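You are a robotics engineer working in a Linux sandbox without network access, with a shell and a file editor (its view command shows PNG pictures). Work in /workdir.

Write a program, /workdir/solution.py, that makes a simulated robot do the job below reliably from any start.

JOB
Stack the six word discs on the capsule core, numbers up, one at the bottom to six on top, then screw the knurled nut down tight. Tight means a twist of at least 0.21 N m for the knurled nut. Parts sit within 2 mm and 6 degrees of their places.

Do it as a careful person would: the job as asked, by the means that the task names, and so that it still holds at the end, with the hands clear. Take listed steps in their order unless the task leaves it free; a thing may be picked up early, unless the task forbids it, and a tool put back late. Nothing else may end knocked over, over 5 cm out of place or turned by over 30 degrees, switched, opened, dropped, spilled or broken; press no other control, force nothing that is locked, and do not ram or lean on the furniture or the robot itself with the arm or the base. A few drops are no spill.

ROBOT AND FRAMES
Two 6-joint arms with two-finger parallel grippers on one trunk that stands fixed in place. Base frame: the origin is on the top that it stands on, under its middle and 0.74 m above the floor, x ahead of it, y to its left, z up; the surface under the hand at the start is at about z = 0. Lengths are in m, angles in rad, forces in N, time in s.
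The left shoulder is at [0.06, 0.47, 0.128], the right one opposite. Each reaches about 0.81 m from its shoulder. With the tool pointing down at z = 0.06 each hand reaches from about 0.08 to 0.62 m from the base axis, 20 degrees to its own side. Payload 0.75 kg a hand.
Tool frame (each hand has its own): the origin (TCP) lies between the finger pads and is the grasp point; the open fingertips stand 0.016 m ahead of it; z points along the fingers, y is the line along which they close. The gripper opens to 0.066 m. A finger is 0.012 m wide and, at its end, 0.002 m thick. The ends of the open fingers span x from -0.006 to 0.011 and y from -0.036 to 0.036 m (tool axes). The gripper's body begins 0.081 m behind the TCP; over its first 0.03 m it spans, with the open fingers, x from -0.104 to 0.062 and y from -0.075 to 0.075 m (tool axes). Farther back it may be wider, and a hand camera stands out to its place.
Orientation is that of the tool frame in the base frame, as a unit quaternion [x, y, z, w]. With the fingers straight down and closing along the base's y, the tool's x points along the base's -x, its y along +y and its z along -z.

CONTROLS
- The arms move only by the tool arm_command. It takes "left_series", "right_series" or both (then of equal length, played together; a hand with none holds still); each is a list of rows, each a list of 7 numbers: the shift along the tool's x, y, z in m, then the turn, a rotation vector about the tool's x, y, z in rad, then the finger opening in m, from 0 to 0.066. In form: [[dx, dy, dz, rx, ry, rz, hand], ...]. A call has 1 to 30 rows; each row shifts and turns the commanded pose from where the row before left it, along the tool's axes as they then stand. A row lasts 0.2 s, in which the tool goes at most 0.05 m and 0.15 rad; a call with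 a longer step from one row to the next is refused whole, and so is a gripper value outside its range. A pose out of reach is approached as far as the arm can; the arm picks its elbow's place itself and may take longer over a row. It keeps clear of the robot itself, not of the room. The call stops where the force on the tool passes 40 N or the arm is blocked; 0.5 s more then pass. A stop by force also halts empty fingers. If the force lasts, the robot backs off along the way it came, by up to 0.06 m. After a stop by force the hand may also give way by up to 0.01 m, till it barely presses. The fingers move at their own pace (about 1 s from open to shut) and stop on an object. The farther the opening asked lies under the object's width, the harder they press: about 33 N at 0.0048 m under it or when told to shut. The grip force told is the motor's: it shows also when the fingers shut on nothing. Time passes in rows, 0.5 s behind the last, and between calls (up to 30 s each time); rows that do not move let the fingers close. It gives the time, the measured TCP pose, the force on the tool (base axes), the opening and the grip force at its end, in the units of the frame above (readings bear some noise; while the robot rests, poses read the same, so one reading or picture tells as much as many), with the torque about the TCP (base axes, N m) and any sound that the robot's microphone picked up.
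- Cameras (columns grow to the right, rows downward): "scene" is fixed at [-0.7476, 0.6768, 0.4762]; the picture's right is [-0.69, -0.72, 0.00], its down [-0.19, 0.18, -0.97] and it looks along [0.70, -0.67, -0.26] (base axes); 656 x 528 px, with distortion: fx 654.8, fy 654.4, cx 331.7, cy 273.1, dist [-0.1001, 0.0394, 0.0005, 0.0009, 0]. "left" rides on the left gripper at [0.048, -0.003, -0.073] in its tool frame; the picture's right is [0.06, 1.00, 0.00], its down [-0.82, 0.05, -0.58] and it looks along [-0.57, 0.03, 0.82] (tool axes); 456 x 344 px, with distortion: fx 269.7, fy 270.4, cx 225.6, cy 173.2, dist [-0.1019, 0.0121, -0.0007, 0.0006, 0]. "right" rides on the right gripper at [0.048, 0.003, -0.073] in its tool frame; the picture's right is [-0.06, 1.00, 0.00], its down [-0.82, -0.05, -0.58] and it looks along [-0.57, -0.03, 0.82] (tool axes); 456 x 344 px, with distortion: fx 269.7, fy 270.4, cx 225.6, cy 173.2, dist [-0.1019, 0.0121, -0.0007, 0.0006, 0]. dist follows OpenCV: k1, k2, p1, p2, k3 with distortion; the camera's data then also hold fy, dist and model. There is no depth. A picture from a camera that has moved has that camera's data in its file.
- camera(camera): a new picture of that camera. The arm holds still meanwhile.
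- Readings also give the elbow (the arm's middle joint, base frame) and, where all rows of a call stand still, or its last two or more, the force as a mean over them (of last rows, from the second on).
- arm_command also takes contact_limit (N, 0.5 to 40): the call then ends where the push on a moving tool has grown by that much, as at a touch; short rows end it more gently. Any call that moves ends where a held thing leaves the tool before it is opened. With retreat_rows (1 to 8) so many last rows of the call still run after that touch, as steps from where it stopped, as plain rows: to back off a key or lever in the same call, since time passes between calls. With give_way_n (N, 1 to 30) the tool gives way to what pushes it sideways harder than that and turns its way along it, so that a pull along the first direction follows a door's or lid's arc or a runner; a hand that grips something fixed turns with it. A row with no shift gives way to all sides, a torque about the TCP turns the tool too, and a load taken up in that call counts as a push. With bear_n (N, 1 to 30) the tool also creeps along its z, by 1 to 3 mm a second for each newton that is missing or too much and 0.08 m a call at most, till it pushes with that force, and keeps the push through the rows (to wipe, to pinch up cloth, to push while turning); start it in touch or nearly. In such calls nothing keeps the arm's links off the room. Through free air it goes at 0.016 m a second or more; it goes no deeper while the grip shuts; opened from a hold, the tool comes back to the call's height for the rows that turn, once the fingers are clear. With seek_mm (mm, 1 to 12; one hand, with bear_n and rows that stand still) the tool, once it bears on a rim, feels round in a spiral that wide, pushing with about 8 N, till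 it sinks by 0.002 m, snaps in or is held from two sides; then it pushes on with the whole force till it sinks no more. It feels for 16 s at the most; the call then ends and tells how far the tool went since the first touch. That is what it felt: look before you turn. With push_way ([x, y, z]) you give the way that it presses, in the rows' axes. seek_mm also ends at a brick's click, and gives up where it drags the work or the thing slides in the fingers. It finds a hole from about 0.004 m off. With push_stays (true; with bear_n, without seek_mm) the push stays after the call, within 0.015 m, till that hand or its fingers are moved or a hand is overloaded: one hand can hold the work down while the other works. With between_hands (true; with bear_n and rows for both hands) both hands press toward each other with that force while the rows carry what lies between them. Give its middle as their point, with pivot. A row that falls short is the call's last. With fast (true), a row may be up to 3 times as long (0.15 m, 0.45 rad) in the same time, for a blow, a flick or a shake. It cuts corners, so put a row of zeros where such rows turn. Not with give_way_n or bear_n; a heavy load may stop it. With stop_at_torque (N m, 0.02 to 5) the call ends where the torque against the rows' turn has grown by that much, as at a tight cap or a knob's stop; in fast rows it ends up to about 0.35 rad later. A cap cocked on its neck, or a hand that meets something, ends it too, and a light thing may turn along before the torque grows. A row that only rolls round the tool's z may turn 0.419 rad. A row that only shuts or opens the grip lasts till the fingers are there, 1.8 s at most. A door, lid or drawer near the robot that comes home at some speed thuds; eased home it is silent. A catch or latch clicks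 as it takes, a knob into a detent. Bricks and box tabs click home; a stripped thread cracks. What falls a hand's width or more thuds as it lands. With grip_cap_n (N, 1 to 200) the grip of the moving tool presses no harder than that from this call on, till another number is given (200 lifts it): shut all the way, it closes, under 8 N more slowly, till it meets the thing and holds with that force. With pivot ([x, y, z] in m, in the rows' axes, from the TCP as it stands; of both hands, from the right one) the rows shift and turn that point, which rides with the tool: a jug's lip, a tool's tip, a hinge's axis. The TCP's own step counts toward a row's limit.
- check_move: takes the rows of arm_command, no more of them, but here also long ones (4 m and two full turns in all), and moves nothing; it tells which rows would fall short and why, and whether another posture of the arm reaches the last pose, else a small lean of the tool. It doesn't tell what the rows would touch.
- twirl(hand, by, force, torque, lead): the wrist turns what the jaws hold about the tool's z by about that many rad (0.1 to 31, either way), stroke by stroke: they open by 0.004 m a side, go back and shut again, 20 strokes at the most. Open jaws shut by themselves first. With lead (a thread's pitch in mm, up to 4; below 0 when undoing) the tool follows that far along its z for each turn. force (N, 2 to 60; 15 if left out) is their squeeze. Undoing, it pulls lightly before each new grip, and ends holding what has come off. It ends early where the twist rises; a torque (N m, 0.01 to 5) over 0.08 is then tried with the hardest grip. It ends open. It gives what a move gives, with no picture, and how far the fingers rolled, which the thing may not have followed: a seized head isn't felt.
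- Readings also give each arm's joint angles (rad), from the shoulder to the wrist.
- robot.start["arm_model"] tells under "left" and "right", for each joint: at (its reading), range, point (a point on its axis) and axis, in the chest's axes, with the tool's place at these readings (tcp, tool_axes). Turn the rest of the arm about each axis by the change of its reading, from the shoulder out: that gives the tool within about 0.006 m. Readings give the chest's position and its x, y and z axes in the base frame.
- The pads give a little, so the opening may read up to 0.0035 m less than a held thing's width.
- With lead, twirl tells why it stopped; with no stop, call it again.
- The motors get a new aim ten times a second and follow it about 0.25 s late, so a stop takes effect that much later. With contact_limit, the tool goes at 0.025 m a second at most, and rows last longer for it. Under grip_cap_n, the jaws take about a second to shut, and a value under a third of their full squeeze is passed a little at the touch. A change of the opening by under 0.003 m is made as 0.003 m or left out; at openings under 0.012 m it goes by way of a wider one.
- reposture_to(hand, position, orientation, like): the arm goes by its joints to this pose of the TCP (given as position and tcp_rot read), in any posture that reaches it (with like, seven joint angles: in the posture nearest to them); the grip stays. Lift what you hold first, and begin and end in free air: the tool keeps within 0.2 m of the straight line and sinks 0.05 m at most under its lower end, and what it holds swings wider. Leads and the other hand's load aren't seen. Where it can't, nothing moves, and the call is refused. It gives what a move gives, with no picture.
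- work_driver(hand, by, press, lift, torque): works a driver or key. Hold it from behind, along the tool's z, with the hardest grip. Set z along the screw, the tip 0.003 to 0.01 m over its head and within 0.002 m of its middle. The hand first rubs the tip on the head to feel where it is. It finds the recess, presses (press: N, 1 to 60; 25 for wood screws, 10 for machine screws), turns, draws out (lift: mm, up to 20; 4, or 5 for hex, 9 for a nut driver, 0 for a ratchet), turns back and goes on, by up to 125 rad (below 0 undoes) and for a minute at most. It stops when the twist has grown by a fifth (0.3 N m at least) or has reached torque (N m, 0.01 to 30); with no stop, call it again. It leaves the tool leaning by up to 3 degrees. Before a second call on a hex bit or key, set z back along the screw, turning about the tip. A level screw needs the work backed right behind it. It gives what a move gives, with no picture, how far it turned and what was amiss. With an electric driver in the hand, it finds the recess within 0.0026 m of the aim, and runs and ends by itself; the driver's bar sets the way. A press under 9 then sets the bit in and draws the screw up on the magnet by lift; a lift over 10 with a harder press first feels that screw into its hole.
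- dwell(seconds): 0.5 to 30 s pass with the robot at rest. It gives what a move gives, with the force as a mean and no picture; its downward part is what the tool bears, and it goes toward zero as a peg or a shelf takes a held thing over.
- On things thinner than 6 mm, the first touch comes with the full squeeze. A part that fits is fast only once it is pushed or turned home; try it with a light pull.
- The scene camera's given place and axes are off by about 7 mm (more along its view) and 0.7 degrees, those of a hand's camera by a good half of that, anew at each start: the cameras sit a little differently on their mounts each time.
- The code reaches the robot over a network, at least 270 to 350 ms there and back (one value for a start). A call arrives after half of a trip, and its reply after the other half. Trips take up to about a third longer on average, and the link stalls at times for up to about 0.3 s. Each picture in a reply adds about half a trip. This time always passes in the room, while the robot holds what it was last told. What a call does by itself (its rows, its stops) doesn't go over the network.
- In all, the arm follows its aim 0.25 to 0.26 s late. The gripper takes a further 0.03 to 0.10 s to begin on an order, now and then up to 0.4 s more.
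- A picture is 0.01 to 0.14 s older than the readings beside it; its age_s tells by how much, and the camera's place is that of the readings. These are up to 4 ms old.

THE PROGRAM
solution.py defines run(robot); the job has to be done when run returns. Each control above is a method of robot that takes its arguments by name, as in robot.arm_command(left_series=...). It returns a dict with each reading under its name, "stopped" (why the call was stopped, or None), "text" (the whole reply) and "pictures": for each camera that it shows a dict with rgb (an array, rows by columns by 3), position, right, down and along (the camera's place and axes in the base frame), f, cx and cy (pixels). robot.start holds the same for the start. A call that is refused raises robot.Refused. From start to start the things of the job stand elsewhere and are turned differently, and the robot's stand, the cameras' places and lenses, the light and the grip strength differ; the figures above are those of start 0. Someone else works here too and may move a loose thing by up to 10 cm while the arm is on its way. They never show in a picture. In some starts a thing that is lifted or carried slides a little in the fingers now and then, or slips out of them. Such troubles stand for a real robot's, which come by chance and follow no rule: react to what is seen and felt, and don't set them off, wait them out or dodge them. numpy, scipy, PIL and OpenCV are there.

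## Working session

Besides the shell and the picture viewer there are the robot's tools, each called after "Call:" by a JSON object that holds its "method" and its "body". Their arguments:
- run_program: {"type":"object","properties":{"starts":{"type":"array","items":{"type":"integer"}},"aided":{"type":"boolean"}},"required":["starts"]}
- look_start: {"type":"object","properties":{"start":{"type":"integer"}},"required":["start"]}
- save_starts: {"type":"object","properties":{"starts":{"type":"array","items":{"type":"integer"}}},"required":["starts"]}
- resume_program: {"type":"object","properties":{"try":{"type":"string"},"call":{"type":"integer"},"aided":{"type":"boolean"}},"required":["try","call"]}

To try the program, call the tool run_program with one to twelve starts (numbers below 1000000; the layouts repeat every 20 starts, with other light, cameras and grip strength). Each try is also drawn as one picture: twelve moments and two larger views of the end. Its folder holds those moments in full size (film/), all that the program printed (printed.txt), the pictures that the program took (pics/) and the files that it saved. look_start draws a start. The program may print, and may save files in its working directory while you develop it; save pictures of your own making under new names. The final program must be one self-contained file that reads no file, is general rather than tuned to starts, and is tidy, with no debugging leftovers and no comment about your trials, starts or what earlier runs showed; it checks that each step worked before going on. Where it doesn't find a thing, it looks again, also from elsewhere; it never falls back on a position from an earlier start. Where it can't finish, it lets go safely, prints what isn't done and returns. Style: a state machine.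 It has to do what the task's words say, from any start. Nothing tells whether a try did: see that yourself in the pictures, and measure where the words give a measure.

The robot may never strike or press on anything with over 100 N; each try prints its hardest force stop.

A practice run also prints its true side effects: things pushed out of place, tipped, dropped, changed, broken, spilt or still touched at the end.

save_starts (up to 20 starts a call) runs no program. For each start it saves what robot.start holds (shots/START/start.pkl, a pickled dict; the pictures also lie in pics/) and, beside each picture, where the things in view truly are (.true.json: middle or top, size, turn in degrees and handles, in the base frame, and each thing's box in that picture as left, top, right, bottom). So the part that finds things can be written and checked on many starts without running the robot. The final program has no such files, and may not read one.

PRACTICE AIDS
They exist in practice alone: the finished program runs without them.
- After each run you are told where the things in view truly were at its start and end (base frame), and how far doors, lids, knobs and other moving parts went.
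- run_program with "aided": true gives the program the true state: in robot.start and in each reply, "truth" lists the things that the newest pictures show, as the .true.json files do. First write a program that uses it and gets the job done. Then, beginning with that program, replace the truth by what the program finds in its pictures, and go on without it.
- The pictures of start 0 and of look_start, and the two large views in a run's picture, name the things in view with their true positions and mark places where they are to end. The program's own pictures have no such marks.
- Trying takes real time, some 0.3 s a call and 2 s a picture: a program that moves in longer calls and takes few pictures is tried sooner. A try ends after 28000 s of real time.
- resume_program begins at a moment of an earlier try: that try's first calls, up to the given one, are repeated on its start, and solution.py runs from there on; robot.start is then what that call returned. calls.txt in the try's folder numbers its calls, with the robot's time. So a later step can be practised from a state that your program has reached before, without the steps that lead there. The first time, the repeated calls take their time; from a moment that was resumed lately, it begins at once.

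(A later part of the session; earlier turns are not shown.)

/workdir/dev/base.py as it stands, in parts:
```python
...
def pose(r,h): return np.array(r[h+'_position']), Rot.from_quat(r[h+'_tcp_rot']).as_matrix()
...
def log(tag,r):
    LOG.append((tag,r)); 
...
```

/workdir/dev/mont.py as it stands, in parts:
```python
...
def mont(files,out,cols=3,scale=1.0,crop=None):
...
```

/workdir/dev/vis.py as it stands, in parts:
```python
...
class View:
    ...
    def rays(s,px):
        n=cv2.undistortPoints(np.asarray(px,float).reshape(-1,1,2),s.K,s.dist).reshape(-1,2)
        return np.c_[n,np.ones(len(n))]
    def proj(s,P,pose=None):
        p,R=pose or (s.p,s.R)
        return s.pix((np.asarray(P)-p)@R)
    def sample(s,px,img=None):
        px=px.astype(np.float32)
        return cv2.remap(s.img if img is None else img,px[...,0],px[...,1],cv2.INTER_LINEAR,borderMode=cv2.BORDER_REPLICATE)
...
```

View /workdir/dev/m.png

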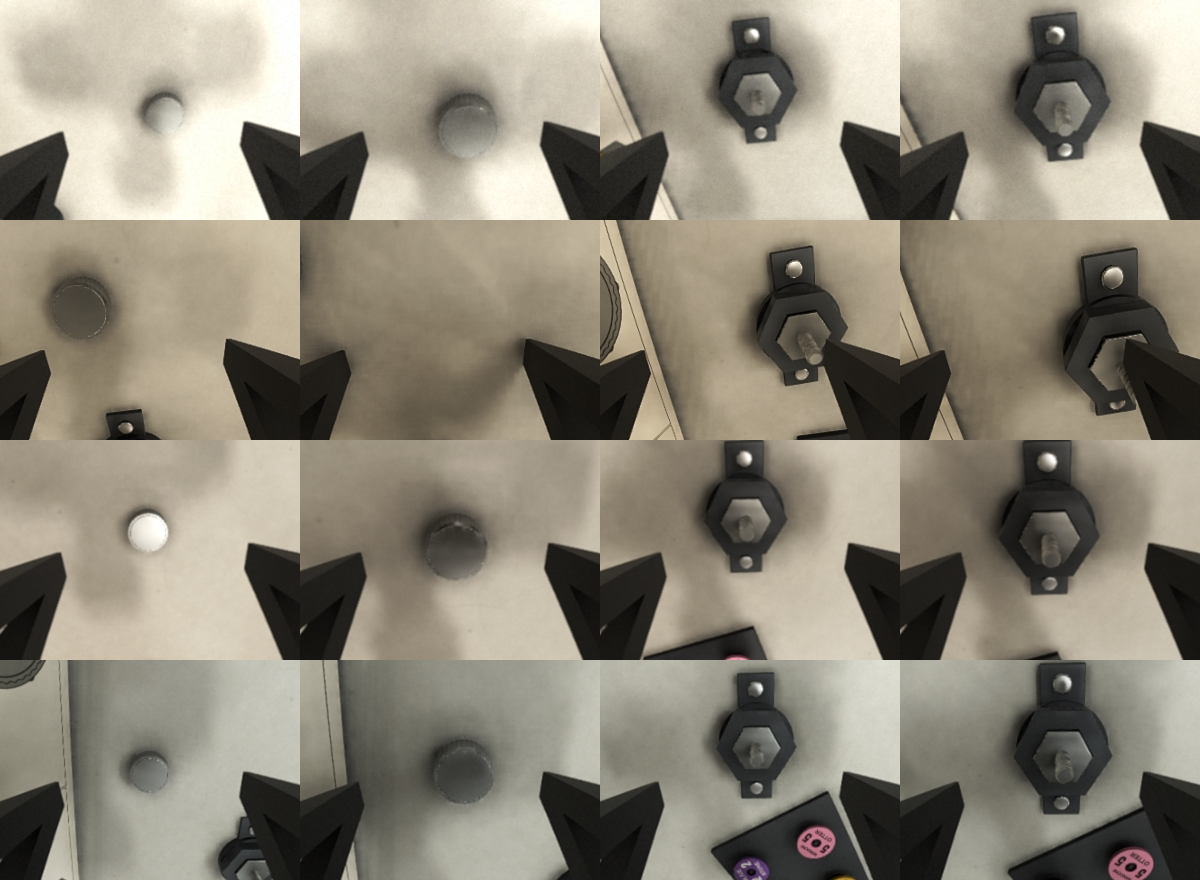

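```bash
cd /workdir; cat > dev/a6.py <<'E'
import sys,pickle,glob; sys.path.insert(0,'dev')
from base import *; from vis import *; from mont import mont
# fingertip corners in the picture by line fits; the polyline is guessed in the tool frame
def corners(v,Rt,pt,gap):
    out=[]
    g=cv2.GaussianBlur(v.img.mean(2),(0,0),.5)
    for sg in(1,-1):
        y=gap/2+.002
        P=np.array([[.013,sg*(y+.011),-.004],[.0105,sg*(y+.001),.017],[-.0015,sg*y,.017],[-.009,sg*(y+.001),-.004]])
        px=v.proj(pt+P@Rt.T)
        def samples(px):
            S=[];N=[];K=[]
            for k in range(3):
                t=px[k+1]-px[k];l=np.linalg.norm(t);t/=l;n=np.array([-t[1],t[0]])*-sg
                u=np.arange(3,l-2.5,1.) if k==1 else (l-np.arange(3,26.) if k==0 else np.arange(3,26.))
                S+=[px[k]+x*t for x in u];N+=[n]*len(u);K+=[k]*len(u)
            return np.array(S),np.array(N),np.array(K)
        S,N,K=samples(px)
        sh=np.stack(np.meshgrid(np.arange(-30,31),np.arange(-30,31)),-1).reshape(-1,1,2)
        sc=np.clip(v.sample(S+sh+3*N,g)-v.sample(S+sh-3*N,g),-40,40).mean(1);px=px+sh[sc.argmax()]
        for w in(7,4,3):
            S,N,K=samples(px);s=np.arange(-w,w+.01,.25);I=v.sample(S[:,None]+s[None,:,None]*N[:,None],g)
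            G=I[:,4:]-I[:,:-4];ss=s[2:-2];k=G.argmax(1);W=np.clip(G-.6*G.max(1)[:,None],0,None)*(abs(ss[None]-ss[k][:,None])<1.5)
            U=S+N*((W*ss).sum(1)/(W.sum(1)+1e-9))[:,None];Ls=[]
            for k in range(3):
                a=cv2.fitLine(U[K==k].astype('f'),cv2.DIST_HUBER,0,.01,.01).ravel();Ls.append((a[2:],a[:2]))
            def X(a,b): return a[0]+a[1]*np.linalg.solve(np.c_[a[1],-b[1]],b[0]-a[0])[0]
            B,C=X(Ls[0],Ls[1]),X(Ls[1],Ls[2]);d0=Ls[0][1]*np.sign(Ls[0][1]@(px[0]-px[1]));d2=Ls[2][1]*np.sign(Ls[2][1]@(px[3]-px[2]))
            px=np.array([B+25*d0,B,C,C+25*d2])
        out.append(px)
    return np.array(out)
if __name__=='__main__':
  ims=[];rec=[]
  for s in (0,2,3,5):
    L=pickle.load(open(f'runs/005_start{s}/log.pkl','rb'))
    for h in('left','right'):
        Q=[r for t,r in L if t in('survey','gap') and h in r['pictures']][:3];R=[]
        for r in Q:
            v=View(r['pictures'][h]);pt,Rt=pose(r['last'],h);gap=r['last'][h+'_finger_gap']
            c=corners(v,Rt,pt,gap);R.append((gap,v.rays(c.reshape(-1,2)).reshape(2,4,3)))
            if s in(3,5) and h=='left':
                im=cv2.resize(v.rgb[80:180,100:360,::-1],None,fx=1.7,fy=1.7)
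                for f in c: cv2.polylines(im,[np.round((f-[100,80])*1.7).astype('i')],False,(0,0,255))
                ims.append(im)
        M=v.R.T@Rt
        res=[]
        for k in(1,2):
            # corner = X + sg*(gap/2+w)*y
            A=[];b=[]
            for gap,ry in R:
                for j,sg in enumerate((1,-1)):
                    for e in(np.array([1,0,-ry[j,k,0]]),np.array([0,1,-ry[j,k,1]])):
                        A.append(np.r_[e,sg*e@M[:,1]]);b.append(-sg*gap/2*e@M[:,1])
            x=np.linalg.lstsq(np.array(A),np.array(b),rcond=None)
            res.append(np.r_[M.T@x[0][:3]+Rt.T@(v.p-pt),x[0][3],np.sqrt(x[1][0]/12)]*1000)
        print(s,h,np.round(res[0],1),np.round(res[1],1),[r[0] for r in R])
  mont(ims,'dev/m.png',3)
E
python3 dev/a6.py
```

```text
0 left [ 22.   -1.1 -24.4 -11.9   4. ] [ 15.2  -0.8 -26.2 -12.6   4. ] [0.0661, 0.0501, 0.0339]
0 right [ 34.2   0.1 -40.2 -15.7   3.6] [ 41.1   1.9 -64.7 -22.4   4.3] [0.0661, 0.0501, 0.0339]
2 left [ 5.5 -4.3  5.2 -6.   2.1] [ 49.   -3.1 -72.6 -25.    4.5] [0.066, 0.0499, 0.0341]
2 right [ 27.8  -0.5 -28.2  -7.5   3. ] [ 44.5   3.3 -69.9 -23.4   4.5] [0.066, 0.0499, 0.0341]
3 left [ 40.2  -1.  -53.9 -19.8   4.3] [ 44.4  -2.1 -67.9 -23.7   4.6] [0.0659, 0.05, 0.034]
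3 right [ 21.9   2.8 -22.3 -11.7   3.1] [ 14.8   2.4 -25.5 -13.6   3.2] [0.0659, 0.05, 0.034]
5 left [ 35.4  -1.2 -43.  -17.7   3. ] [ 33.   -1.2 -52.1 -19.6   3.7] [0.0659, 0.05, 0.034]
5 right [ 38.2   2.8 -51.9 -18.5   4.1] [ 38.3   3.  -58.8 -20.9   4.2] [0.0659, 0.05, 0.034]
```

View /workdir/dev/m.png

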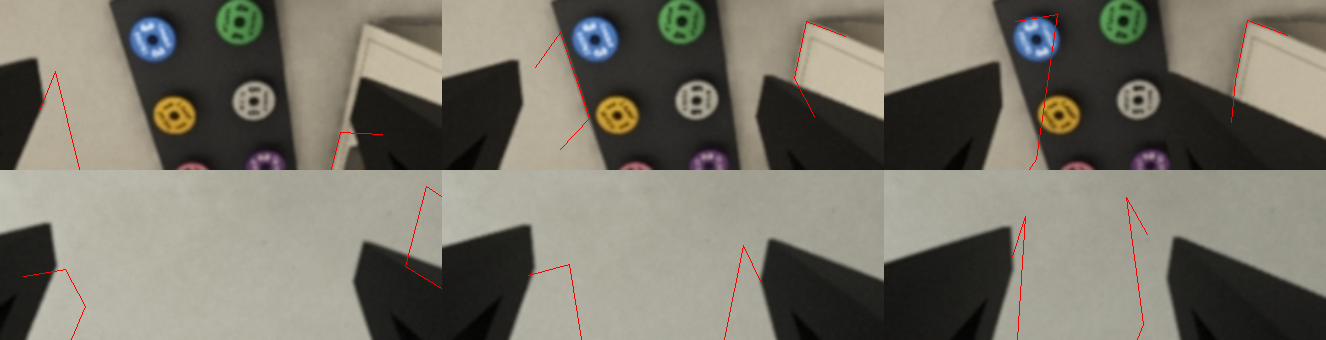

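```bash
cd /workdir; sed -i 's/n=np.array(\[-t\[1\],t\[0\]\])\*-sg/n=np.array([-t[1],t[0]])*sg/; s/\[.013,sg\*(y+.011),-.004\]/[.022,sg*(y+.013),.004]/' dev/a6.py; python3 dev/a6.py
```

```text
0 left [12.1  3.6 12.7  0.1  0.1] [ 1.6  3.7 12.7  0.1  0.1] [0.0661, 0.0501, 0.0339]
0 right [ 28.4   2.8 -28.3 -12.8   3.3] [ 28.7   2.7 -40.2 -15.8   3.6] [0.0661, 0.0501, 0.0339]
2 left [18.7 -0.5 -6.  -8.6  3.4] [ 35.5  -2.1 -48.7 -19.1   4.2] [0.066, 0.0499, 0.0341]Traceback (most recent call last):
  File "/workdir/dev/a6.py", line 40, in <module>
    c=corners(v,Rt,pt,gap);R.append((gap,v.rays(c.reshape(-1,2)).reshape(2,4,3)))
  File "/workdir/dev/a6.py", line 26, in corners
    a=cv2.fitLine(U[K==k].astype('f'),cv2.DIST_HUBER,0,.01,.01).ravel();Ls.append((a[2:],a[:2]))
      ~~~~~~~~~~~^^^^^^^^^^^^^^^^^^^^^^^^^^^^^^^^^^^^^^^^^^^^^^
cv2.error: OpenCV(4.12.0) /io/opencv/modules/imgproc/src/linefit.cpp:50: error: (-215:Assertion failed) count > 0 in function 'fitLine2D_wods'
```

View /workdir/dev/m.png

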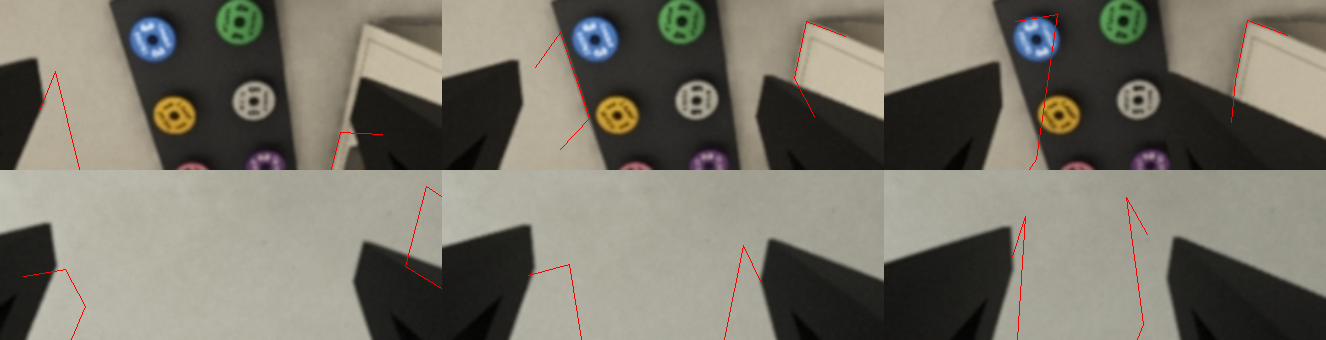

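```bash
cd /workdir; cat > dev/a7.py <<'E'
import sys,pickle,glob; sys.path.insert(0,'dev')
from a6 import *
L=pickle.load(open('runs/005_start0/log.pkl','rb'));h='left'
for r in [r for t,r in L if t in('survey','gap') and h in r['pictures']][:3]:
    v=View(r['pictures'][h]);pt,Rt=pose(r['last'],h);gap=r['last'][h+'_finger_gap']
    c=corners(v,Rt,pt,gap);ry=v.rays(c.reshape(-1,2))@v.R.T@Rt;C=Rt.T@(v.p-pt)-[.0068,.0036,-.0033]
    z=np.array([.008,.016,.016,.002]*2);P=C+ry*((z-C[2])/ry[:,2])[:,None];P[:,1]=abs(P[:,1])-gap/2
    print(np.round(P*1000,1).tolist())
E
python3 dev/a7.py
```

```text
[[6.4, 5.0, 8.0], [5.1, 0.1, 16.0], [-5.2, 0.1, 16.0], [-6.1, -1.1, 2.0], [6.5, 5.6, 8.0], [5.4, 0.2, 16.0], [-4.9, 0.0, 16.0], [-5.8, -0.5, 2.0]]
[[6.5, 5.4, 8.0], [5.2, 0.0, 16.0], [-5.1, 0.0, 16.0], [-6.1, -0.6, 2.0], [6.4, 5.9, 8.0], [5.6, 0.0, 16.0], [-5.0, -0.0, 16.0], [-6.0, -0.1, 2.0]]
[[6.4, 6.0, 8.0], [5.1, 0.2, 16.0], [-5.1, 0.1, 16.0], [-6.2, -0.1, 2.0], [6.0, 6.4, 8.0], [5.5, 0.0, 16.0], [-5.3, 0.0, 16.0], [-6.4, 0.4, 2.0]]
```

```bash
mkdir -p /workdir/src; cd /workdir; cat > src/10_head.py <<'E'
"""Stack the six word discs on the capsule core, then screw the knurled nut down tight.

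The hand cameras find every part by fitting its outline. Each grasp and each placement is
measured against the fingers in the same picture, so errors of the arm's readings drop out.
Lengths are in metres and angles in radians.
"""
from dataclasses import dataclass

import cv2
import numpy as np
from scipy.spatial.transform import Rotation

UP = np.array([0.0, 0.0, 1.0])

# The parts. Discs go by their numbers, one to six; the leaflet gives the colour of each.
NUT = 7
DISC_HUES = {1: 42.0, 2: 275.0, 3: 213.0, 4: 130.0, 5: 345.0}
GREY_DISC = 6
DISC_RADIUS, DISC_THICKNESS, HOLE_RADIUS = 0.015, 0.003, 0.0042
NUT_RADIUS, NUT_HEIGHT = 0.014, 0.014
POST_HEIGHT = 0.017
CORE_SEAT, CORE_TIP, SHAFT_RADIUS = 0.021, 0.048, 0.004

# The gripper: widest opening, fingertips ahead of the TCP, and the outline of a fingertip
# as (x, y beyond the pad's face, z) in the tool frame.
WIDE_OPEN = 0.066
FINGERTIP = 0.016
FINGER_OUTLINE = np.array([[0.0064, 0.0053, 0.008], [0.0053, 0.0001, 0.016],
                           [-0.0051, 0.0001, 0.016], [-0.0073, 0.0001, 0.0038]])

# The part of the table that is searched: x from, x to, y from, y to.
WORK_AREA = (-0.04, 0.47, -0.46, 0.46)


# ---------------------------------------------------------------- geometry

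def turn(vector):
    return cv2.Rodrigues(np.asarray(vector, float))[0]


def turn_vector(matrix):
    return Rotation.from_matrix(matrix).as_rotvec()


def unit(vectors):
    return vectors / np.maximum(np.linalg.norm(vectors, axis=-1, keepdims=True), 1e-12)


def flat_distance(a, b):
    return float(np.hypot(a[0] - b[0], a[1] - b[1]))


def wrap(angle):
    return (angle + np.pi) % (2 * np.pi) - np.pi


def slant(axes):
    """The angle between a part's own z axis and the vertical."""
    return float(np.arccos(np.clip(axes[2, 2], -1, 1)))


def ring(radius, z=0.0, sides=48, y=0.0):
    angles = np.arange(sides) * 2 * np.pi / sides
    return np.c_[radius * np.cos(angles), y + radius * np.sin(angles), np.full(sides, z)]


def prism(radius, bottom, top, sides=48, y=0.0):
    return np.vstack([ring(radius, bottom, sides, y), ring(radius, top, sides, y)])


def box(xs, ys, zs):
    return np.array([[x, y, z] for x in xs for y in ys for z in zs])


@dataclass
class Pose:
    position: np.ndarray
    axes: np.ndarray

    def place(self, points):
        return self.position + points @ self.axes.T

    def local(self, points):
        return (points - self.position) @ self.axes

    def carry(self, other):
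        return Pose(self.place(other.position), self.axes @ other.axes)

    def relative(self, other):
        return Pose(self.local(other.position), self.axes.T @ other.axes)


def upright(position, yaw=0.0):
    return Pose(np.asarray(position, float), turn(UP * yaw))


# The holder of the core, about the core's axis on the table: plate, flange, hex collar; bolts.
HOLDER_SOLIDS = [box((-0.012, 0.012), (-0.044, 0.044), (0.0, 0.003)), prism(0.026, 0.0, 0.008),
                 prism(0.02656, 0.008, 0.0182, 6)]
HOLDER_BOLTS = [ring(0.0045, 0.006, 24, y) for y in (-0.0342, 0.0342)]


def part_height(part):
    return NUT_HEIGHT if part == NUT else DISC_THICKNESS


def part_radius(part):
    return NUT_RADIUS if part == NUT else DISC_RADIUS


def part_solid(part):
    """A disc or the nut, about the middle of its top face."""
    return prism(part_radius(part), -part_height(part), 0.0)


def part_name(part):
    return "the knurled nut" if part == NUT else f"disc {part}"

E
cat > src/20_vision.py <<'E'

# ---------------------------------------------------------------- pictures

class Picture:
    """A hand camera's picture, with the poses of the camera and the tool when it was taken."""

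    def __init__(self, data, camera, tool, gap):
        self.image = np.asarray(data["rgb"], np.float32)
        self.focal = np.array([data["f"], data.get("fy", data["f"])], float)
        self.centre = np.array([data["cx"], data["cy"]], float)
        self.lens = np.array(data.get("dist", np.zeros(5)), float)
        self.camera, self.tool, self.gap = camera, tool, gap
        brightness = self.image.mean(axis=2)
        bright = brightness > 0.65 * np.percentile(brightness, 90)
        self.white = np.median(self.image[bright], axis=0)
        self.level = float(self.white.mean())
        self.fingers = self.mask([])
        for side in (1, -1):
            a, b, c, d = self.project(tool.place(finger_outline(gap, side)))
            wedge = np.array([b + 900 * unit(a - b), b, c, c + 900 * unit(d - c)])
            cv2.fillConvexPoly(self.fingers, np.round(wedge).astype(np.int32), 1)
        self.fingers = cv2.dilate(self.fingers, np.ones((7, 7), np.uint8))

    def project(self, points):
        local = self.camera.local(points)
        depth = np.maximum(local[..., 2], 0.01)
        x, y = np.clip(local[..., 0] / depth, -1.5, 1.5), np.clip(local[..., 1] / depth, -1.5, 1.5)
        k1, k2, p1, p2, k3 = self.lens
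        r = x * x + y * y
        gain = 1 + r * (k1 + r * (k2 + r * k3))
        u = x * gain + 2 * p1 * x * y + p2 * (r + 2 * x * x)
        v = y * gain + p1 * (r + 2 * y * y) + 2 * p2 * x * y
        return np.stack([u, v], axis=-1) * self.focal + self.centre

    def pixel_size(self, point):
        return float(self.camera.local(point)[2] / self.focal[0])

    def sample(self, pixels):
        grid = pixels.astype(np.float32).reshape(pixels.shape[0], -1, 2)
        values = cv2.remap(self.image, grid, None, cv2.INTER_LINEAR, borderMode=cv2.BORDER_REPLICATE)
        return values.reshape(pixels.shape[:-1] + (3,))

    def mask(self, solids, margin=0):
        """The pixels that these convex solids cover."""
        covered = np.zeros(self.image.shape[:2], np.uint8)
        for solid in solids:
            hull = cv2.convexHull(np.round(self.project(solid) * 16).astype(np.int32))
            cv2.fillConvexPoly(covered, hull, 1, shift=4)
        return cv2.dilate(covered, np.ones((2 * margin + 1,) * 2, np.uint8))

    def shows(self, pixels, hidden):
        """Which of these pixels lie in the picture and outside the mask."""
        height, width = hidden.shape
        u, v = np.round(pixels[..., 0]).astype(int), np.round(pixels[..., 1]).astype(int)
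        inside = (u > 2) & (u < width - 3) & (v > 2) & (v < height - 3)
        return inside & (hidden[np.clip(v, 0, height - 1), np.clip(u, 0, width - 1)] == 0)

    def outline(self, pose, solid, spacing=2.5):
        """Points on a convex solid's outline, in its own frame, with their outward normals."""
        pixels = self.project(pose.place(solid))
        first = cv2.convexHull(pixels.astype(np.float32), returnPoints=False).ravel()
        second = np.roll(first, -1)
        sides = pixels[second] - pixels[first]
        lengths = np.maximum(np.linalg.norm(sides, axis=1), 1e-6)
        ends = np.cumsum(lengths)
        along = np.linspace(0, ends[-1], int(np.clip(ends[-1] / spacing, 24, 200)), endpoint=False)
        side = np.searchsorted(ends, along, side="right")
        share = (1 - (ends[side] - along) / lengths[side])[:, None]
        normals = unit(sides[side][:, ::-1] * [1, -1])
        return solid[first[side]] * (1 - share) + solid[second[side]] * share, normals

    def edges(self, pixels, normals, reach, polarity):
        """The offset of the edge along each normal, and its contrast.

        Polarity 1 asks for an edge that is brighter outside, -1 darker outside, 0 for any.
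        """
        steps = np.arange(-reach - 1.5, reach + 1.51, 0.5)
        lines = pixels[:, None] + steps[None, :, None] * normals[:, None]
        sideways = normals[:, None, ::-1] * [1, -1]
        profile = sum(self.sample(lines + shift * sideways) for shift in (-1, 0, 1)) / 3
        change, steps = profile[:, 3:] - profile[:, :-3], (steps[3:] + steps[:-3]) / 2
        polarity = np.broadcast_to(polarity, len(pixels))[:, None]
        slope = np.where(polarity == 0, np.linalg.norm(change, axis=2) / np.sqrt(3),
                         change.mean(axis=2) * polarity)
        peaks = (slope[:, 1:-1] >= slope[:, :-2]) & (slope[:, 1:-1] >= slope[:, 2:])
        merit = np.where(peaks, slope[:, 1:-1], 0) * np.exp(-0.5 * (steps[1:-1] / reach) ** 2)
        best, rows = merit.argmax(axis=1) + 1, np.arange(len(pixels))
        before, peak, after = (slope[rows, best + k] for k in (-1, 0, 1))
        fraction = (after - before) / np.maximum(2 * (2 * peak - before - after), 1e-6)
        contrast = np.where(merit.max(axis=1) > 0, peak, 0) / self.level
        return steps[best] + 0.5 * np.clip(fraction, -1, 1), contrast

    def plan_view(self, z, cell, hidden):
        """The picture laid out on the level z: its points, their colours and which are seen."""
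        x, y, height = self.camera.position - z * UP
        span = 1.35 * height
        xs = np.arange(max(WORK_AREA[0], x - span), min(WORK_AREA[1], x + span), cell)
        ys = np.arange(max(WORK_AREA[2], y - span), min(WORK_AREA[3], y + span), cell)
        points = np.stack(np.broadcast_arrays(xs[None], ys[:, None], z), axis=-1)
        pixels = self.project(points)
        seen = self.shows(pixels, hidden) & (np.hypot(points[..., 0] - x, points[..., 1] - y) < span)
        return points, self.sample(pixels), seen


def finger_outline(gap, side):
    return (FINGER_OUTLINE + [0, gap / 2, 0]) * [1, side, 1]


def strongest(score, least, spacing, most):
    """The row and column of the highest local peaks of a score map."""
    peaks = (score >= cv2.dilate(score, np.ones((spacing, spacing), np.uint8))) & (score > least)
    return sorted(zip(*np.nonzero(peaks)), key=lambda cell: -score[cell])[:most]


@dataclass
class Fit:
    pose: Pose
    support: float   # the share of the visible outline that lies on an edge
    visible: float   # the share of the outline that is in view


def slide_onto_edges(picture, pose, contour, reach):
    """Shift a model across the view to where most of its outline lies on edges."""
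    points, normals, polarity, _ = contour(pose)
    if len(points) < 12:
        return pose
    pixels = picture.project(pose.place(points))
    steps = np.arange(-reach, reach + 0.1, 1.5)
    shifts = np.stack(np.meshgrid(steps, steps), axis=-1).reshape(-1, 1, 2)
    change = picture.sample(pixels + shifts + 1.5 * normals) - picture.sample(pixels + shifts - 1.5 * normals)
    slope = np.where(polarity == 0, np.linalg.norm(change, axis=2) / np.sqrt(3), change.mean(axis=2) * polarity)
    best = shifts[np.tanh(slope / (0.15 * picture.level)).mean(axis=1).argmax(), 0]
    shift = picture.camera.axes[:, :2] @ best * picture.pixel_size(pose.position)
    return Pose(pose.position + shift, pose.axes)


def fit_contour(picture, pose, contour, reaches, shift_slack, turn_slack, least_contrast):
    """Move a model until its outline lies on the picture's edges.

    contour(pose) gives the visible outline's points, normals and polarities, and its share of
    the whole. The slacks tell how far the model may plausibly be from the pose given.
    """
    guess = pose
    stiffness = 1 / np.r_[np.broadcast_to(shift_slack, 3), np.broadcast_to(turn_slack, 3)] ** 2
    for reach in reaches:
        points, normals, polarity, visible = contour(pose)
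        if len(points) < 12:
            return Fit(pose, 0.0, 0.0)
        pixels = picture.project(pose.place(points))
        offsets, contrast = picture.edges(pixels, normals, reach, polarity)
        targets = pixels + offsets[:, None] * normals
        trust = np.clip(contrast / least_contrast - 0.7, 0, 1)
        for _ in range(4):
            world = pose.place(points)
            pixels = picture.project(world)
            miss = ((targets - pixels) * normals).sum(axis=1)
            slopes = np.stack([((picture.project(world + 1e-5 * axis) - pixels) * normals).sum(axis=1) / 1e-5
                               for axis in np.eye(3)], axis=1)
            slopes = np.hstack([slopes, np.cross(world - pose.position, slopes)])
            weights = trust / (1 + (miss / (0.25 * reach)) ** 2)
            drift = np.r_[pose.position - guess.position, turn_vector(pose.axes @ guess.axes.T)]
            step = np.linalg.solve(slopes.T @ (slopes * weights[:, None]) + np.diag(stiffness),
                                   slopes.T @ (weights * miss) - stiffness * drift)
            pose = Pose(pose.position + step[:3], turn(step[3:]) @ pose.axes)
    return Fit(pose, float(np.mean((contrast > least_contrast) & (np.abs(miss) < 0.9))), visible)


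# ---------------------------------------------------------------- what the pictures show

def fit_fingers(picture):
    """Where the fingertips, and so the tool, truly are in the picture."""
    def contour(pose):
        points, normals = [], []
        for side in (1, -1):
            corners = finger_outline(picture.gap, side)
            pixels = picture.project(pose.place(corners))
            for k in range(3):
                share = np.linspace(0.14, 0.86, 16)[:, None]
                points.append(corners[k] * (1 - share) + corners[k + 1] * share)
                normals.append(np.tile(unit(pixels[k + 1] - pixels[k])[::-1] * [-side, side], (16, 1)))
        return np.vstack(points), np.vstack(normals), np.ones(96), 1.0

    pose = slide_onto_edges(picture, picture.tool, contour, 30)
    return fit_contour(picture, pose, contour, (9, 5, 3, 2, 2), 0.01, 1e-5, 0.08)


def fit_holder(picture, pose, covers, turn_slack, search):
    """Fit the core's holder; covers are solids that may stand in front of it."""
    hidden = picture.fingers | picture.mask(covers, 4)

    def contour(pose):
        solids = [pose.place(solid) for solid in HOLDER_SOLIDS]
        body = picture.mask(solids)
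        collar = picture.mask(solids[1:] + [pose.place(prism(SHAFT_RADIUS, 0, CORE_TIP, 12))], 2)
        pieces, whole = [], 0
        for solid, polarity in [(s, 1) for s in HOLDER_SOLIDS] + [(b, -1) for b in HOLDER_BOLTS]:
            points, normals = picture.outline(pose, solid)
            pixels = picture.project(pose.place(points))
            beside = np.clip(pixels + 2 * normals, 3, np.array(body.shape[::-1]) - 4)
            outer = picture.shows(beside, body if polarity > 0 else collar)
            keep = outer & picture.shows(pixels, hidden)
            pieces.append((points[keep], normals[keep], np.full(keep.sum(), polarity)))
            whole += outer.sum()
        points, normals, polarity = (np.concatenate(column) for column in zip(*pieces))
        return points, normals, polarity, len(points) / max(whole, len(points), 1)

    pose = slide_onto_edges(picture, pose, contour, search / picture.pixel_size(pose.position))
    return fit_contour(picture, pose, contour, (7, 5, 3, 2, 2), 0.02, turn_slack, 0.05)


def find_holder(picture):
    """The best fit of the holder anywhere in the picture, or None."""
    cell = 0.002
    points, colours, seen = picture.plan_view(0.008, cell, picture.fingers)
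    darkness = (np.clip((0.5 - colours.mean(axis=2) / picture.level) / 0.12, -1, 1) * seen).astype(np.float32)
    x, y = np.meshgrid(np.arange(-30, 31) * cell, np.arange(-30, 31) * cell)
    yaws, scores = np.radians(np.arange(0, 180, 12)), []
    for yaw in yaws:
        across, along = x * np.cos(yaw) + y * np.sin(yaw), y * np.cos(yaw) - x * np.sin(yaw)
        beyond = np.minimum(np.hypot(x, y) - 0.026, np.maximum(abs(across) - 0.012, abs(along) - 0.044))
        inner, outer = (beyond < -0.001) & (np.hypot(x, y) > 0.019), (beyond > 0.004) & (beyond < 0.012)
        scores.append(cv2.filter2D(darkness, -1, inner / inner.sum() - outer / outer.sum(),
                                   borderType=cv2.BORDER_CONSTANT))
    scores, fits = np.array(scores), []
    for peak in strongest(scores.max(axis=0), 0.8, 15, 4):
        guess = upright(points[peak] * [1, 1, 0], yaws[scores[:, peak[0], peak[1]].argmax()])
        fit = fit_holder(picture, guess, [], (0.03, 0.03, 0.2), 0.01)
        fit = fit_holder(picture, fit.pose, [], (0.03, 0.03, 0.1), 0.0)
        if fit.support > 0.7 and fit.visible > 0.6 and abs(fit.pose.position[2]) < 0.04 and slant(fit.pose.axes) < 0.2:
            fits.append(fit)
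    return max(fits, key=lambda fit: fit.support * fit.visible, default=None)


def fit_part(picture, part, pose, hidden, shift_slack=0.02, turn_slack=0.02, search=0.0):
    """Fit a disc by the rims of its face and hole, or the nut by its face and outline."""
    def contour(pose):
        pieces = [picture.outline(pose, ring(part_radius(part)))]
        if part == NUT:
            points, normals = picture.outline(pose, part_solid(NUT))
            pieces.append((points[points[:, 2] < -0.001], normals[points[:, 2] < -0.001]))
        else:
            pieces.append(picture.outline(pose, ring(HOLE_RADIUS)))
        points, normals = (np.concatenate(column) for column in zip(*pieces))
        keep = picture.shows(picture.project(pose.place(points)), hidden)
        return points[keep], normals[keep], np.zeros(keep.sum()), keep.mean()

    size = picture.pixel_size(pose.position)
    if search:
        pose = slide_onto_edges(picture, pose, contour, search / size)
    wide = float(np.clip(0.0018 / size, 2, 5))
    return fit_contour(picture, pose, contour, (wide, wide, 0.5 * wide + 1, 2, 2), shift_slack, turn_slack, 0.025)


def read_face(picture, pose, hidden):
    """The colour of a round face against the table's white, and how much print it bears."""
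    pixels = picture.project(pose.place(np.vstack([ring(r) for r in np.linspace(0.0058, 0.0118, 6)])))
    seen = picture.shows(pixels, hidden).reshape(6, -1)
    if seen.mean() < 0.2:
        return np.zeros(3), 0.0
    colours = picture.sample(pixels).reshape(6, -1, 3) / picture.white
    shade = colours.mean(axis=2)
    detail = np.abs(shade - (np.roll(shade, 3, axis=1) + np.roll(shade, -3, axis=1)) / 2)
    colour = np.median(colours[seen], axis=0)
    return colour, float(np.percentile(detail[seen], 80) / max(colour.mean(), 0.05))


def disc_by_colour(colour):
    """The number of the coloured disc that has this colour; None for a grey."""
    hue, saturation, _ = cv2.cvtColor(np.float32([[colour]]), cv2.COLOR_RGB2HSV)[0, 0]
    if saturation < 0.2:
        return None
    return min(DISC_HUES, key=lambda disc: abs(wrap(np.radians(hue - DISC_HUES[disc]))))


def round_spots(picture, hidden):
    """Rough poses of whatever is round and about as wide as a disc, best first."""
    level = 0.014
    cell = float(np.clip(0.005 * (picture.camera.position[2] - level), 0.0008, 0.0014))
    points, colours, seen = picture.plan_view(level, cell, hidden)
    colours = cv2.GaussianBlur(colours / picture.level, (0, 0), 0.8)
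    dx, dy = (cv2.Sobel(colours, cv2.CV_32F, *order, scale=0.125) for order in ((1, 0), (0, 1)))
    weight = (seen / ((dx * dx + dy * dy).sum(axis=2) + 0.025 ** 2)).astype(np.float32)
    cosine, sine = (dx * dx - dy * dy).sum(axis=2) * weight, (2 * dx * dy).sum(axis=2) * weight
    half = int(0.021 / cell)
    x, y = np.meshgrid(np.arange(-half, half + 1) * cell, np.arange(-half, half + 1) * cell)
    radii, scores, bearing = np.arange(0.0125, 0.0181, 0.0011), [], 2 * np.arctan2(y, x)
    for radius in radii:
        band = np.exp(-0.5 * ((np.hypot(x, y) - radius) / 0.0006) ** 2)
        scores.append(sum(cv2.filter2D(field, -1, band * wave / band.sum(), borderType=cv2.BORDER_CONSTANT)
                          for field, wave in ((cosine, np.cos(bearing)), (sine, np.sin(bearing)))))
    scores = np.array(scores)
    return [(points[peak], radii[scores[:, peak[0], peak[1]].argmax()])
            for peak in strongest(scores.max(axis=0), 0.25, int(0.016 / cell), 14)]


@dataclass
class Sighting:
    part: int
    fit: Fit
    printed: bool


def find_parts(picture, hidden):
    """The discs and the nut that the picture shows, by part."""
    found, eye = {}, picture.camera.position
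    for point, radius in round_spots(picture, hidden):
        def fitted(part):
            return fit_part(picture, part, upright(eye + (point - eye) * part_radius(part) / radius), hidden)

        fit = fitted(GREY_DISC)
        colour, print_ = read_face(picture, fit.pose, hidden)
        part = disc_by_colour(colour)
        if part is None:
            part = GREY_DISC if print_ > 0.08 else NUT
        if part == NUT:
            fit = fitted(NUT)
        plausible = (fit.support > (0.45 if part == NUT else 0.6) and fit.visible > 0.6 and colour.max() > 0.3
                     and -0.03 < fit.pose.position[2] < 0.06)
        DEBUG.append((part, plausible, fit, colour, print_))
        if plausible and (part not in found or fit.support > found[part].fit.support):
            found[part] = Sighting(part, fit, print_ > 0.08)
    return found
DEBUG=[]
E
cat > dev/t1.py <<'E'
import sys,pickle,glob,json,time; sys.path.insert(0,'dev')
exec(open('src/10_head.py').read()+open('src/20_vision.py').read())
from base import pose as rpose; from mont import mont
np.set_printoptions(precision=1,suppress=True,linewidth=200)
def mk(d,r,h):
    cam=Pose(np.array(d['position']),Rotation.from_matrix(np.array([d['right'],d['down'],d['along']]).T).as_matrix())
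    return Picture(d,cam,Pose(*rpose(r,h)),r[h+'_finger_gap'])
if __name__=='__main__':
  A={'left':[],'right':[]}
  for s in range(20):
    d=pickle.load(open(f'shots/{s}/start.pkl','rb'));o=[]
    for h in A:
        p=mk(d['pictures'][h],d,h);f=fit_fingers(p);e=p.tool.local(f.pose.position)*1000;o+=[e,round(f.support,2)]
        if f.support>.8:A[h].append(e)
    print(s,*o)
  for h in A: print(h,np.mean(A[h],0),np.std(A[h],0),len(A[h]))
  L=pickle.load(open('runs/004_start13/log.pkl','rb'));idx,poses=pickle.load(open('dev/hold4.pkl','rb'))
  M=[];b=[];F=[]
  for i,(p,R) in zip(idx,poses):
    r=L[i][1];pic=mk(r['pictures']['left'],r['last'],'left');f=fit_fingers(pic)
    if f.support>.9:F.append(pic.tool.local(f.pose.position))
    if pic.tool.axes[2,2]<-.99 and L[i][0]=='core':
        tcp=Pose(p+[.285,.05,0],R).place(pic.camera.local(pic.tool.position));M.append(np.c_[np.eye(3),pic.tool.axes[:,:2]]);b.append(tcp-pic.tool.position)
  print('fingers',np.mean(F,0)*1000,np.std(F,0)*1000,len(F),'roll axis',-np.linalg.lstsq(np.vstack(M),np.concatenate(b),rcond=None)[0][3:]*1000)
E
python3 dev/t1.py
```

```text
0 [ 7.4  2.8 -3.1] 1.0 [-0.1  2.1 -0.6] 1.0
1 [ 5.2 -1.9 -3.7] 0.9 [ 5.2 -3.5 -4.4] 1.0
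2 [ 4.9 -1.9  1.2] 0.99 [ 2.6 -3.5 -0.6] 1.0
3 [ 4.5 -3.3 -2.6] 1.0 [ 7.5  3.8 -0.2] 0.8
4 [ 3.2 -1.3  1.3] 0.95 [4.4 0.4 1.3] 1.0
5 [ 4.4 -2.   0.9] 1.0 [ 4.8  2.6 -0.8] 1.0
6 [ 2.9 -3.4 -1.2] 1.0 [ 3.6 -2.7  7. ] 1.0
7 [ 5.5 -2.  -5.7] 0.83 [-1.5 -2.3  5.1] 1.0
8 [7.3 5.  0.2] 1.0 [ 4.7 -3.5 -6.9] 1.0
9 [ 7.9 -2.1 -3.7] 1.0 [3.3 1.3 5.7] 0.67
10 [5.2 1.4 3.7] 0.83 [-1.8  2.3  0.6] 1.0
11 [ 8.1 -3.3 -0.8] 0.67 [ 3.8  2.1 -6.1] 1.0
12 [ 6.8  2.1 -4. ] 0.66 [ 2.2 -3.   3.1] 0.67
13 [ 7.3 -3.1 -2.3] 1.0 [ 3.9 -2.2 -1.9] 0.93
14 [-5.4  1.3 10.3] 0.98 [ 6.2 -1.7 -2. ] 1.0
15 [ 5.5  1.1 -3.6] 1.0 [ 2.5 -0.2  0.9] 1.0
16 [2.4 0.4 1.2] 0.99 [ 8.7 -5.2 -6.5] 1.0
17 [ 6.4 -3.2  5.5] 0.97 [ 0.  -2.3  4.3] 1.0
18 [ 1.6 -6.4  1.9] 1.0 [ 4.9  1.  -4.6] 1.0
19 [-1.2  3.4  3.2] 1.0 [ 4.5  4.4 -4.5] 1.0
left [ 4.2 -0.8  0.2] [3.2 2.8 3.8] 18
right [ 3.6 -0.5 -1.1] [2.8 2.8 3.9] 18
fingers [ 7.8 -2.8 -2. ] [0.3 0.4 0.6] 14 roll axis [ 4.5 -2.8]
```

```bash
cd /workdir; python3 - <<'E'
s=open('src/10_head.py').read()
s=s.replace('''[[0.0064, 0.0053, 0.008], [0.0053, 0.0001, 0.016],
                           [-0.0051, 0.0001, 0.016], [-0.0073, 0.0001, 0.0038]]''','''[[0.0099, 0.0053, 0.008], [0.0088, 0.0001, 0.016],
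                           [-0.0016, 0.0001, 0.016], [-0.0038, 0.0001, 0.0038]]''')
open('src/10_head.py','w').write(s)
E
cat > dev/t2.py <<'E'
import sys; sys.path.insert(0,'dev')
from t1 import *
import t1
for run in sys.argv[1:]:
  L=pickle.load(open(f'runs/{run}/log.pkl','rb'));mount={}
  T=[t for t in L[0][1]['truth']]
  discs=[np.array(t['centre'])+[0,0,.001] for t in T if t['name']=='word disc']
  for i,(t,r) in enumerate(L):
    if t not in('survey','disc','nut','core','wide'):continue
    h=list(r['pictures'])[0];p=mk(r['pictures'][h],r['last'],h)
    if h not in mount:
        f=fit_fingers(p);mount[h]=f.pose.relative(p.camera)
    p=Picture(r['pictures'][h],p.tool.carry(mount[h]),p.tool,p.gap)
    tr={x['name']:np.array(x['centre']) for x in r['truth']}
    t0=time.time();f=find_holder(p);t1_=time.time();s=f'{run[4:]} {i} {h[0]} {t} '
    hid=p.fingers
    if f:
        s+='H s%.2f v%.2f %s %s'%(f.support,f.visible,(f.pose.position-tr.get('capsule core',np.zeros(3))*[1,1,0])*1000,np.degrees(turn_vector(f.pose.axes))[:2]);hid=hid|p.mask([f.pose.place(prism(.022,0,.022))])
    elif 'capsule core' in tr: s+='H--'
    DEBUG.clear();F=find_parts(p,hid)
    for k in sorted(F):
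        e=(F[k].fit.pose.position-(discs[k-1] if k<7 else tr.get('knurled nut',np.zeros(3))+[0,0,.007]))*1000
        s+=' | %d s%.2f %s'%(k,F[k].fit.support,np.round(e).astype(int))
    if 7 not in F and 'knurled nut' in tr:s+=' N--'
    print(s,'%.1f %.1f'%(t1_-t0,time.time()-t1_))
E
python3 dev/t2.py 005_start0 005_start2 005_start3 005_start5
```

```text
start0 5 l survey H-- | 1 s0.96 [-9 12 35] | 3 s0.71 [-13  -5  18] | 4 s1.00 [-13  -2  24] | 6 s1.00 [-13  10  35] N-- 0.2 0.2
start0 11 l survey H-- | 2 s0.84 [-19 -13   7] | 4 s1.00 [-14  -7  12] | 5 s0.92 [-17  -3  17] | 6 s1.00 [-15  -3  18] N-- 0.2 0.2
start0 14 l disc H-- | 1 s1.00 [-8 -4  6] | 2 s0.88 [-11  -4   6] | 5 s0.96 [-10  -2   8] N-- 0.1 0.2
start0 17 l disc H-- | 3 s1.00 [-6 -3  7] | 4 s1.00 [-7 -4  5] | 6 s1.00 [-7 -3  8] N-- 0.2 0.2
start0 20 l disc H-- | 3 s0.96 [-3 -3  5] | 4 s1.00 [-4 -4  3] | 6 s1.00 [-66 -60  10] N-- 0.2 0.2
start0 23 r survey H s0.89 v1.00 [-5.3  4.1 -2.1] [ 0.8 -0.7] | 7 s0.62 [331 -85  39] 0.1 0.3
start0 29 r survey H s0.96 v1.00 [-3.   4.8  0.7] [ 0.2 -0.3] | 1 s0.98 [-10 -11  13] | 2 s0.90 [-11   4   2] | 5 s0.85 [ -6 -13  16] | 6 s0.94 [-11 -18  21] | 7 s0.55 [312 285  31] 0.2 0.3
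start0 31 r nut H-- N-- 0.0 0.1
start0 33 r nut H-- N-- 0.0 0.1
start0 36 r core H s0.93 v1.00 [-2.9  6.5  0.2] [ 0.3 -0.2] N-- 0.1 0.3
start0 38 r core H s0.88 v1.00 [-2.8  7.   0.4] [ 0.4 -0.7] N-- 0.1 0.2
start2 5 l survey H-- | 2 s0.75 [-32  -7  27] | 4 s1.00 [-24  -7  24] | 6 s1.00 [-25  -1  32] N-- 0.2 0.2
start2 11 l survey H s0.95 v1.00 [-35.    1.6  13.2] [-1.9  1.6] | 1 s1.00 [-21   6  19] | 2 s1.00 [-27   4  13] | 6 s1.00 [-24   3  13] | 7 s0.89 [-42  -8   9] 0.2 0.2
start2 14 l disc H-- | 1 s1.00 [-9  8  3] | 2 s0.90 [-9  6 -3] | 5 s1.00 [-9  8  3] | 6 s1.00 [-8  6 -4] N-- 0.1 0.2
start2 17 l disc H-- | 3 s1.00 [-6  5  9] | 4 s1.00 [-7  5  3] | 6 s1.00 [-8  5  5] N-- 0.1 0.2
start2 20 l disc H-- | 2 s1.00 [-3  7  4] | 3 s0.94 [-2  6  5] | 4 s1.00 [-3  6  1] | 6 s1.00 [-3  6  2] N-- 0.1 0.2
start2 23 r survey H-- | 6 s0.67 [   1 -347   37] | 7 s0.87 [ -7   8 -30] 0.1 0.2
start2 29 r survey H s0.95 v1.00 [-0.2  1.  -2.8] [-0.5 -2.1] N-- 0.1 0.3
start2 31 r nut H s0.93 v1.00 [-4.5  8.9  3.8] [ 1.4 -2.4] | 7 s0.62 [-2  5 13] 0.1 0.2
start2 33 r nut H-- N-- 0.0 0.1
start2 36 r core H s0.91 v0.92 [ 2.2  5.5 -0.6] [ 0.1 -2.8] | 2 s0.98 [-6  5 -1] | 6 s0.71 [  11 -123  -50] N-- 0.1 0.3
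start2 38 r core H s0.89 v0.86 [0.2 6.1 0.3] [ 0.4 -3. ] N-- 0.1 0.2
start3 5 l survey H s0.92 v1.00 [-11.5  -8.5  -3.7] [-1.2 -0.3] | 1 s1.00 [-3  4 10] | 2 s0.67 [ -3 -12 -11] | 3 s1.00 [0 1 4] | 4 s1.00 [ 0 -1  6] | 5 s0.88 [-6  5 10] | 6 s0.98 [-4  1 10] N-- 0.2 0.2
start3 11 l survey H s0.96 v1.00 [-7.4 -5.6  0.3] [-1.   0.3] | 1 s0.89 [ 0 -3  5] | 2 s0.90 [-2 -5  4] | 5 s1.00 [-2 -2  8] | 7 s0.53 [194 320  -3] 0.2 0.2
start3 14 l disc H-- | 1 s0.99 [-1 -1  3] | 5 s0.96 [-3 -1  4] | 6 s1.00 [-1 -3  3] N-- 0.1 0.2
start3 17 l disc H-- | 1 s0.98 [-3  2  3] | 4 s0.99 [ 0 -1  2] | 6 s1.00 [-3  0  3] N-- 0.1 0.2
start3 20 l disc  | 3 s0.98 [2 2 1] | 5 s1.00 [-3  1  1] | 6 s0.97 [0 0 3] N-- 0.1 0.2
start3 23 r survey H s0.95 v1.00 [ 28.1  -0.2 -23.3] [-0.2 -0.8] | 7 s0.97 [ 19   3 -27] 0.1 0.2
start3 29 r survey H s0.97 v1.00 [ 21.1  -0.9 -11.6] [-1.  -0.8] | 7 s0.51 [ 12 -19  38] 0.1 0.1
start3 31 r nut H s0.92 v1.00 [12.6  1.4 -7.1] [-0.4 -1.2] | 7 s0.65 [  6   6 -22] 0.1 0.2
start3 33 r nut H-- N-- 0.0 0.1
start3 36 r core H s0.93 v0.99 [ 4.7 -0.  -2.9] [-1.1 -1.5] | 1 s1.00 [12 -4 -3] | 2 s0.88 [11 -2 -3] | 5 s0.95 [10 -3 -2] N-- 0.2 0.3
start3 38 r core H s0.86 v0.99 [ 4.   1.4 -2.5] [-1.  -2.3] | 5 s1.00 [ 8 -1 -2] N-- 0.1 0.3
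start5 5 l survey H-- | 3 s0.92 [  1 -13 -11] | 4 s0.94 [ 4 21 18] | 6 s0.96 [4 2 2] N-- 0.2 0.2
start5 11 l survey H-- | 1 s0.85 [ 1 10 14] | 2 s0.88 [0 2 6] | 4 s1.00 [0 2 8] | 5 s0.69 [ 1 -9 -4] | 6 s0.90 [-1  9 15] N-- 0.2 0.2
start5 14 l disc H-- | 1 s0.96 [-2 -3  4] | 5 s0.99 [-2 -2  5] | 6 s0.96 [-2 -4  4] N-- 0.1 0.3
start5 17 l disc H-- | 1 s0.95 [-1 -2  3] | 4 s0.96 [-2 -4  3] | 6 s1.00 [-2 -2  4] N-- 0.1 0.2
start5 20 l disc H-- | 1 s0.84 [-1 -5  2] | 4 s0.91 [-1 -5  2] | 6 s0.95 [-1 -5  4] N-- 0.1 0.3
start5 23 r survey H s0.96 v1.00 [-1.7 18.5  7.8] [ 2.6 -0. ] | 5 s0.92 [ -1 -12  36] N-- 0.2 0.2
start5 29 r survey H s0.95 v1.00 [-11.1  10.2  -2.1] [1.3 0.8] | 1 s1.00 [-8  1 14] | 2 s0.71 [-8 13 -3] | 3 s0.73 [-9 15  2] | 4 s0.90 [-7 20 -3] | 5 s1.00 [-10   4  10] | 6 s0.98 [-9  3 10] | 7 s0.61 [-32   4  26] 0.2 0.2
start5 31 r nut H-- | 6 s0.77 [  20 -139   -2] | 7 s0.55 [-2 -4 23] 0.1 0.2
start5 33 r nut H-- | 7 s0.54 [-1 -3 11] 0.1 0.1
start5 36 r core H s0.97 v1.00 [-6.2  7.  -0.9] [1.8 0.9] | 1 s1.00 [ 0  3 10] | 2 s0.94 [-3  4  5] | 5 s1.00 [-3  5  6] | 6 s0.96 [0 0 9] N-- 0.2 0.3
start5 38 r core H s0.89 v1.00 [-5.2  5.7 -0.6] [2.  0.7] | 2 s0.88 [-1  2  5] | 5 s1.00 [-2  4  5] N-- 0.1 0.2
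```

```bash
cd /workdir; cat > dev/t3.py <<'E'
import sys; sys.path.insert(0,'dev')
from t1 import *
ims=[]
for run in ['003_start1','005_start0','005_start2','005_start3','005_start5']:
  L=pickle.load(open(f'runs/{run}/log.pkl','rb'))
  for i,(t,r) in enumerate(L):
    if run[2]=='3':
        if i not in(7,9):continue
        r['last']=L[i-1][1]
    elif t!='nut' or (run[-1]=='2' and i==33):continue
    h='right';p=mk(r['pictures'][h],r['last'],h);p=Picture(r['pictures'][h],p.tool.carry(fit_fingers(p).pose.relative(p.camera)),p.tool,p.gap)
    n=np.array([x['centre'] for x in r['truth'] if 'nut' in x['name']][0]);c=p.project(n);w=int(.024/p.pixel_size(n))
    DEBUG.clear();find_parts(p,p.fingers)
    D=[d for d in DEBUG if flat_distance(d[2].pose.position,n)<.03]
    print(run,i,[(d[0],d[1],round(d[2].support,2),d[3]*100,round(d[4],3)) for d in D])
    if D:c=p.project(D[0][2].pose.position-[0,0,.005])
    k=270/(2*w);M=np.array([[k,0,135-k*c[0]],[0,k,135-k*c[1]]]);im=cv2.warpAffine(p.image[:,:,::-1],M,(270,270),flags=cv2.INTER_CUBIC)
    lo,hi=np.percentile(im,[.5,99.5]);im=np.clip((im-lo)/(hi-lo)*255,0,255).astype('uint8').copy()
    for d in D[:1]:
        for q in p.project(d[2].pose.place(prism(.014,-.014,0,24))): cv2.circle(im,tuple(np.round(M@[*q,1]).astype(int)),1,(0,0,255),-1)
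    ims.append(im)
mont(ims,'dev/m.png',5)
E
python3 dev/t3.py
```

```text
003_start1 7 [(7, np.True_, 0.65, array([39.7, 40. , 39.6], dtype=float32), 0.073)]
003_start1 9 [(6, False, 0.49, array([38. , 38.2, 37.8], dtype=float32), 0.08)]
005_start0 31 [(7, False, 0.37, array([64.2, 64.7, 65.2], dtype=float32), 0.061)]
005_start0 33 [(7, np.True_, 0.45, array([51.9, 52.2, 52.8], dtype=float32), 0.058), (7, False, 0.25, array([111.9, 113.1, 115.9], dtype=float32), 0.015)]
005_start2 31 [(7, np.True_, 0.64, array([45. , 45.2, 44.9], dtype=float32), 0.025)]
005_start3 31 [(7, np.True_, 0.7, array([118.2, 122. , 130.1], dtype=float32), 0.009)]
005_start3 33 [(6, False, 0.46, array([38.1, 38.5, 38.9], dtype=float32), 0.09), (7, False, 0.22, array([103.8, 104.7, 105.4], dtype=float32), 0.017)]
005_start5 31 [(7, np.True_, 0.55, array([61.5, 62.7, 64.1], dtype=float32), 0.041)]
005_start5 33 [(7, np.True_, 0.53, array([39. , 39.7, 40.7], dtype=float32), 0.056)]
```

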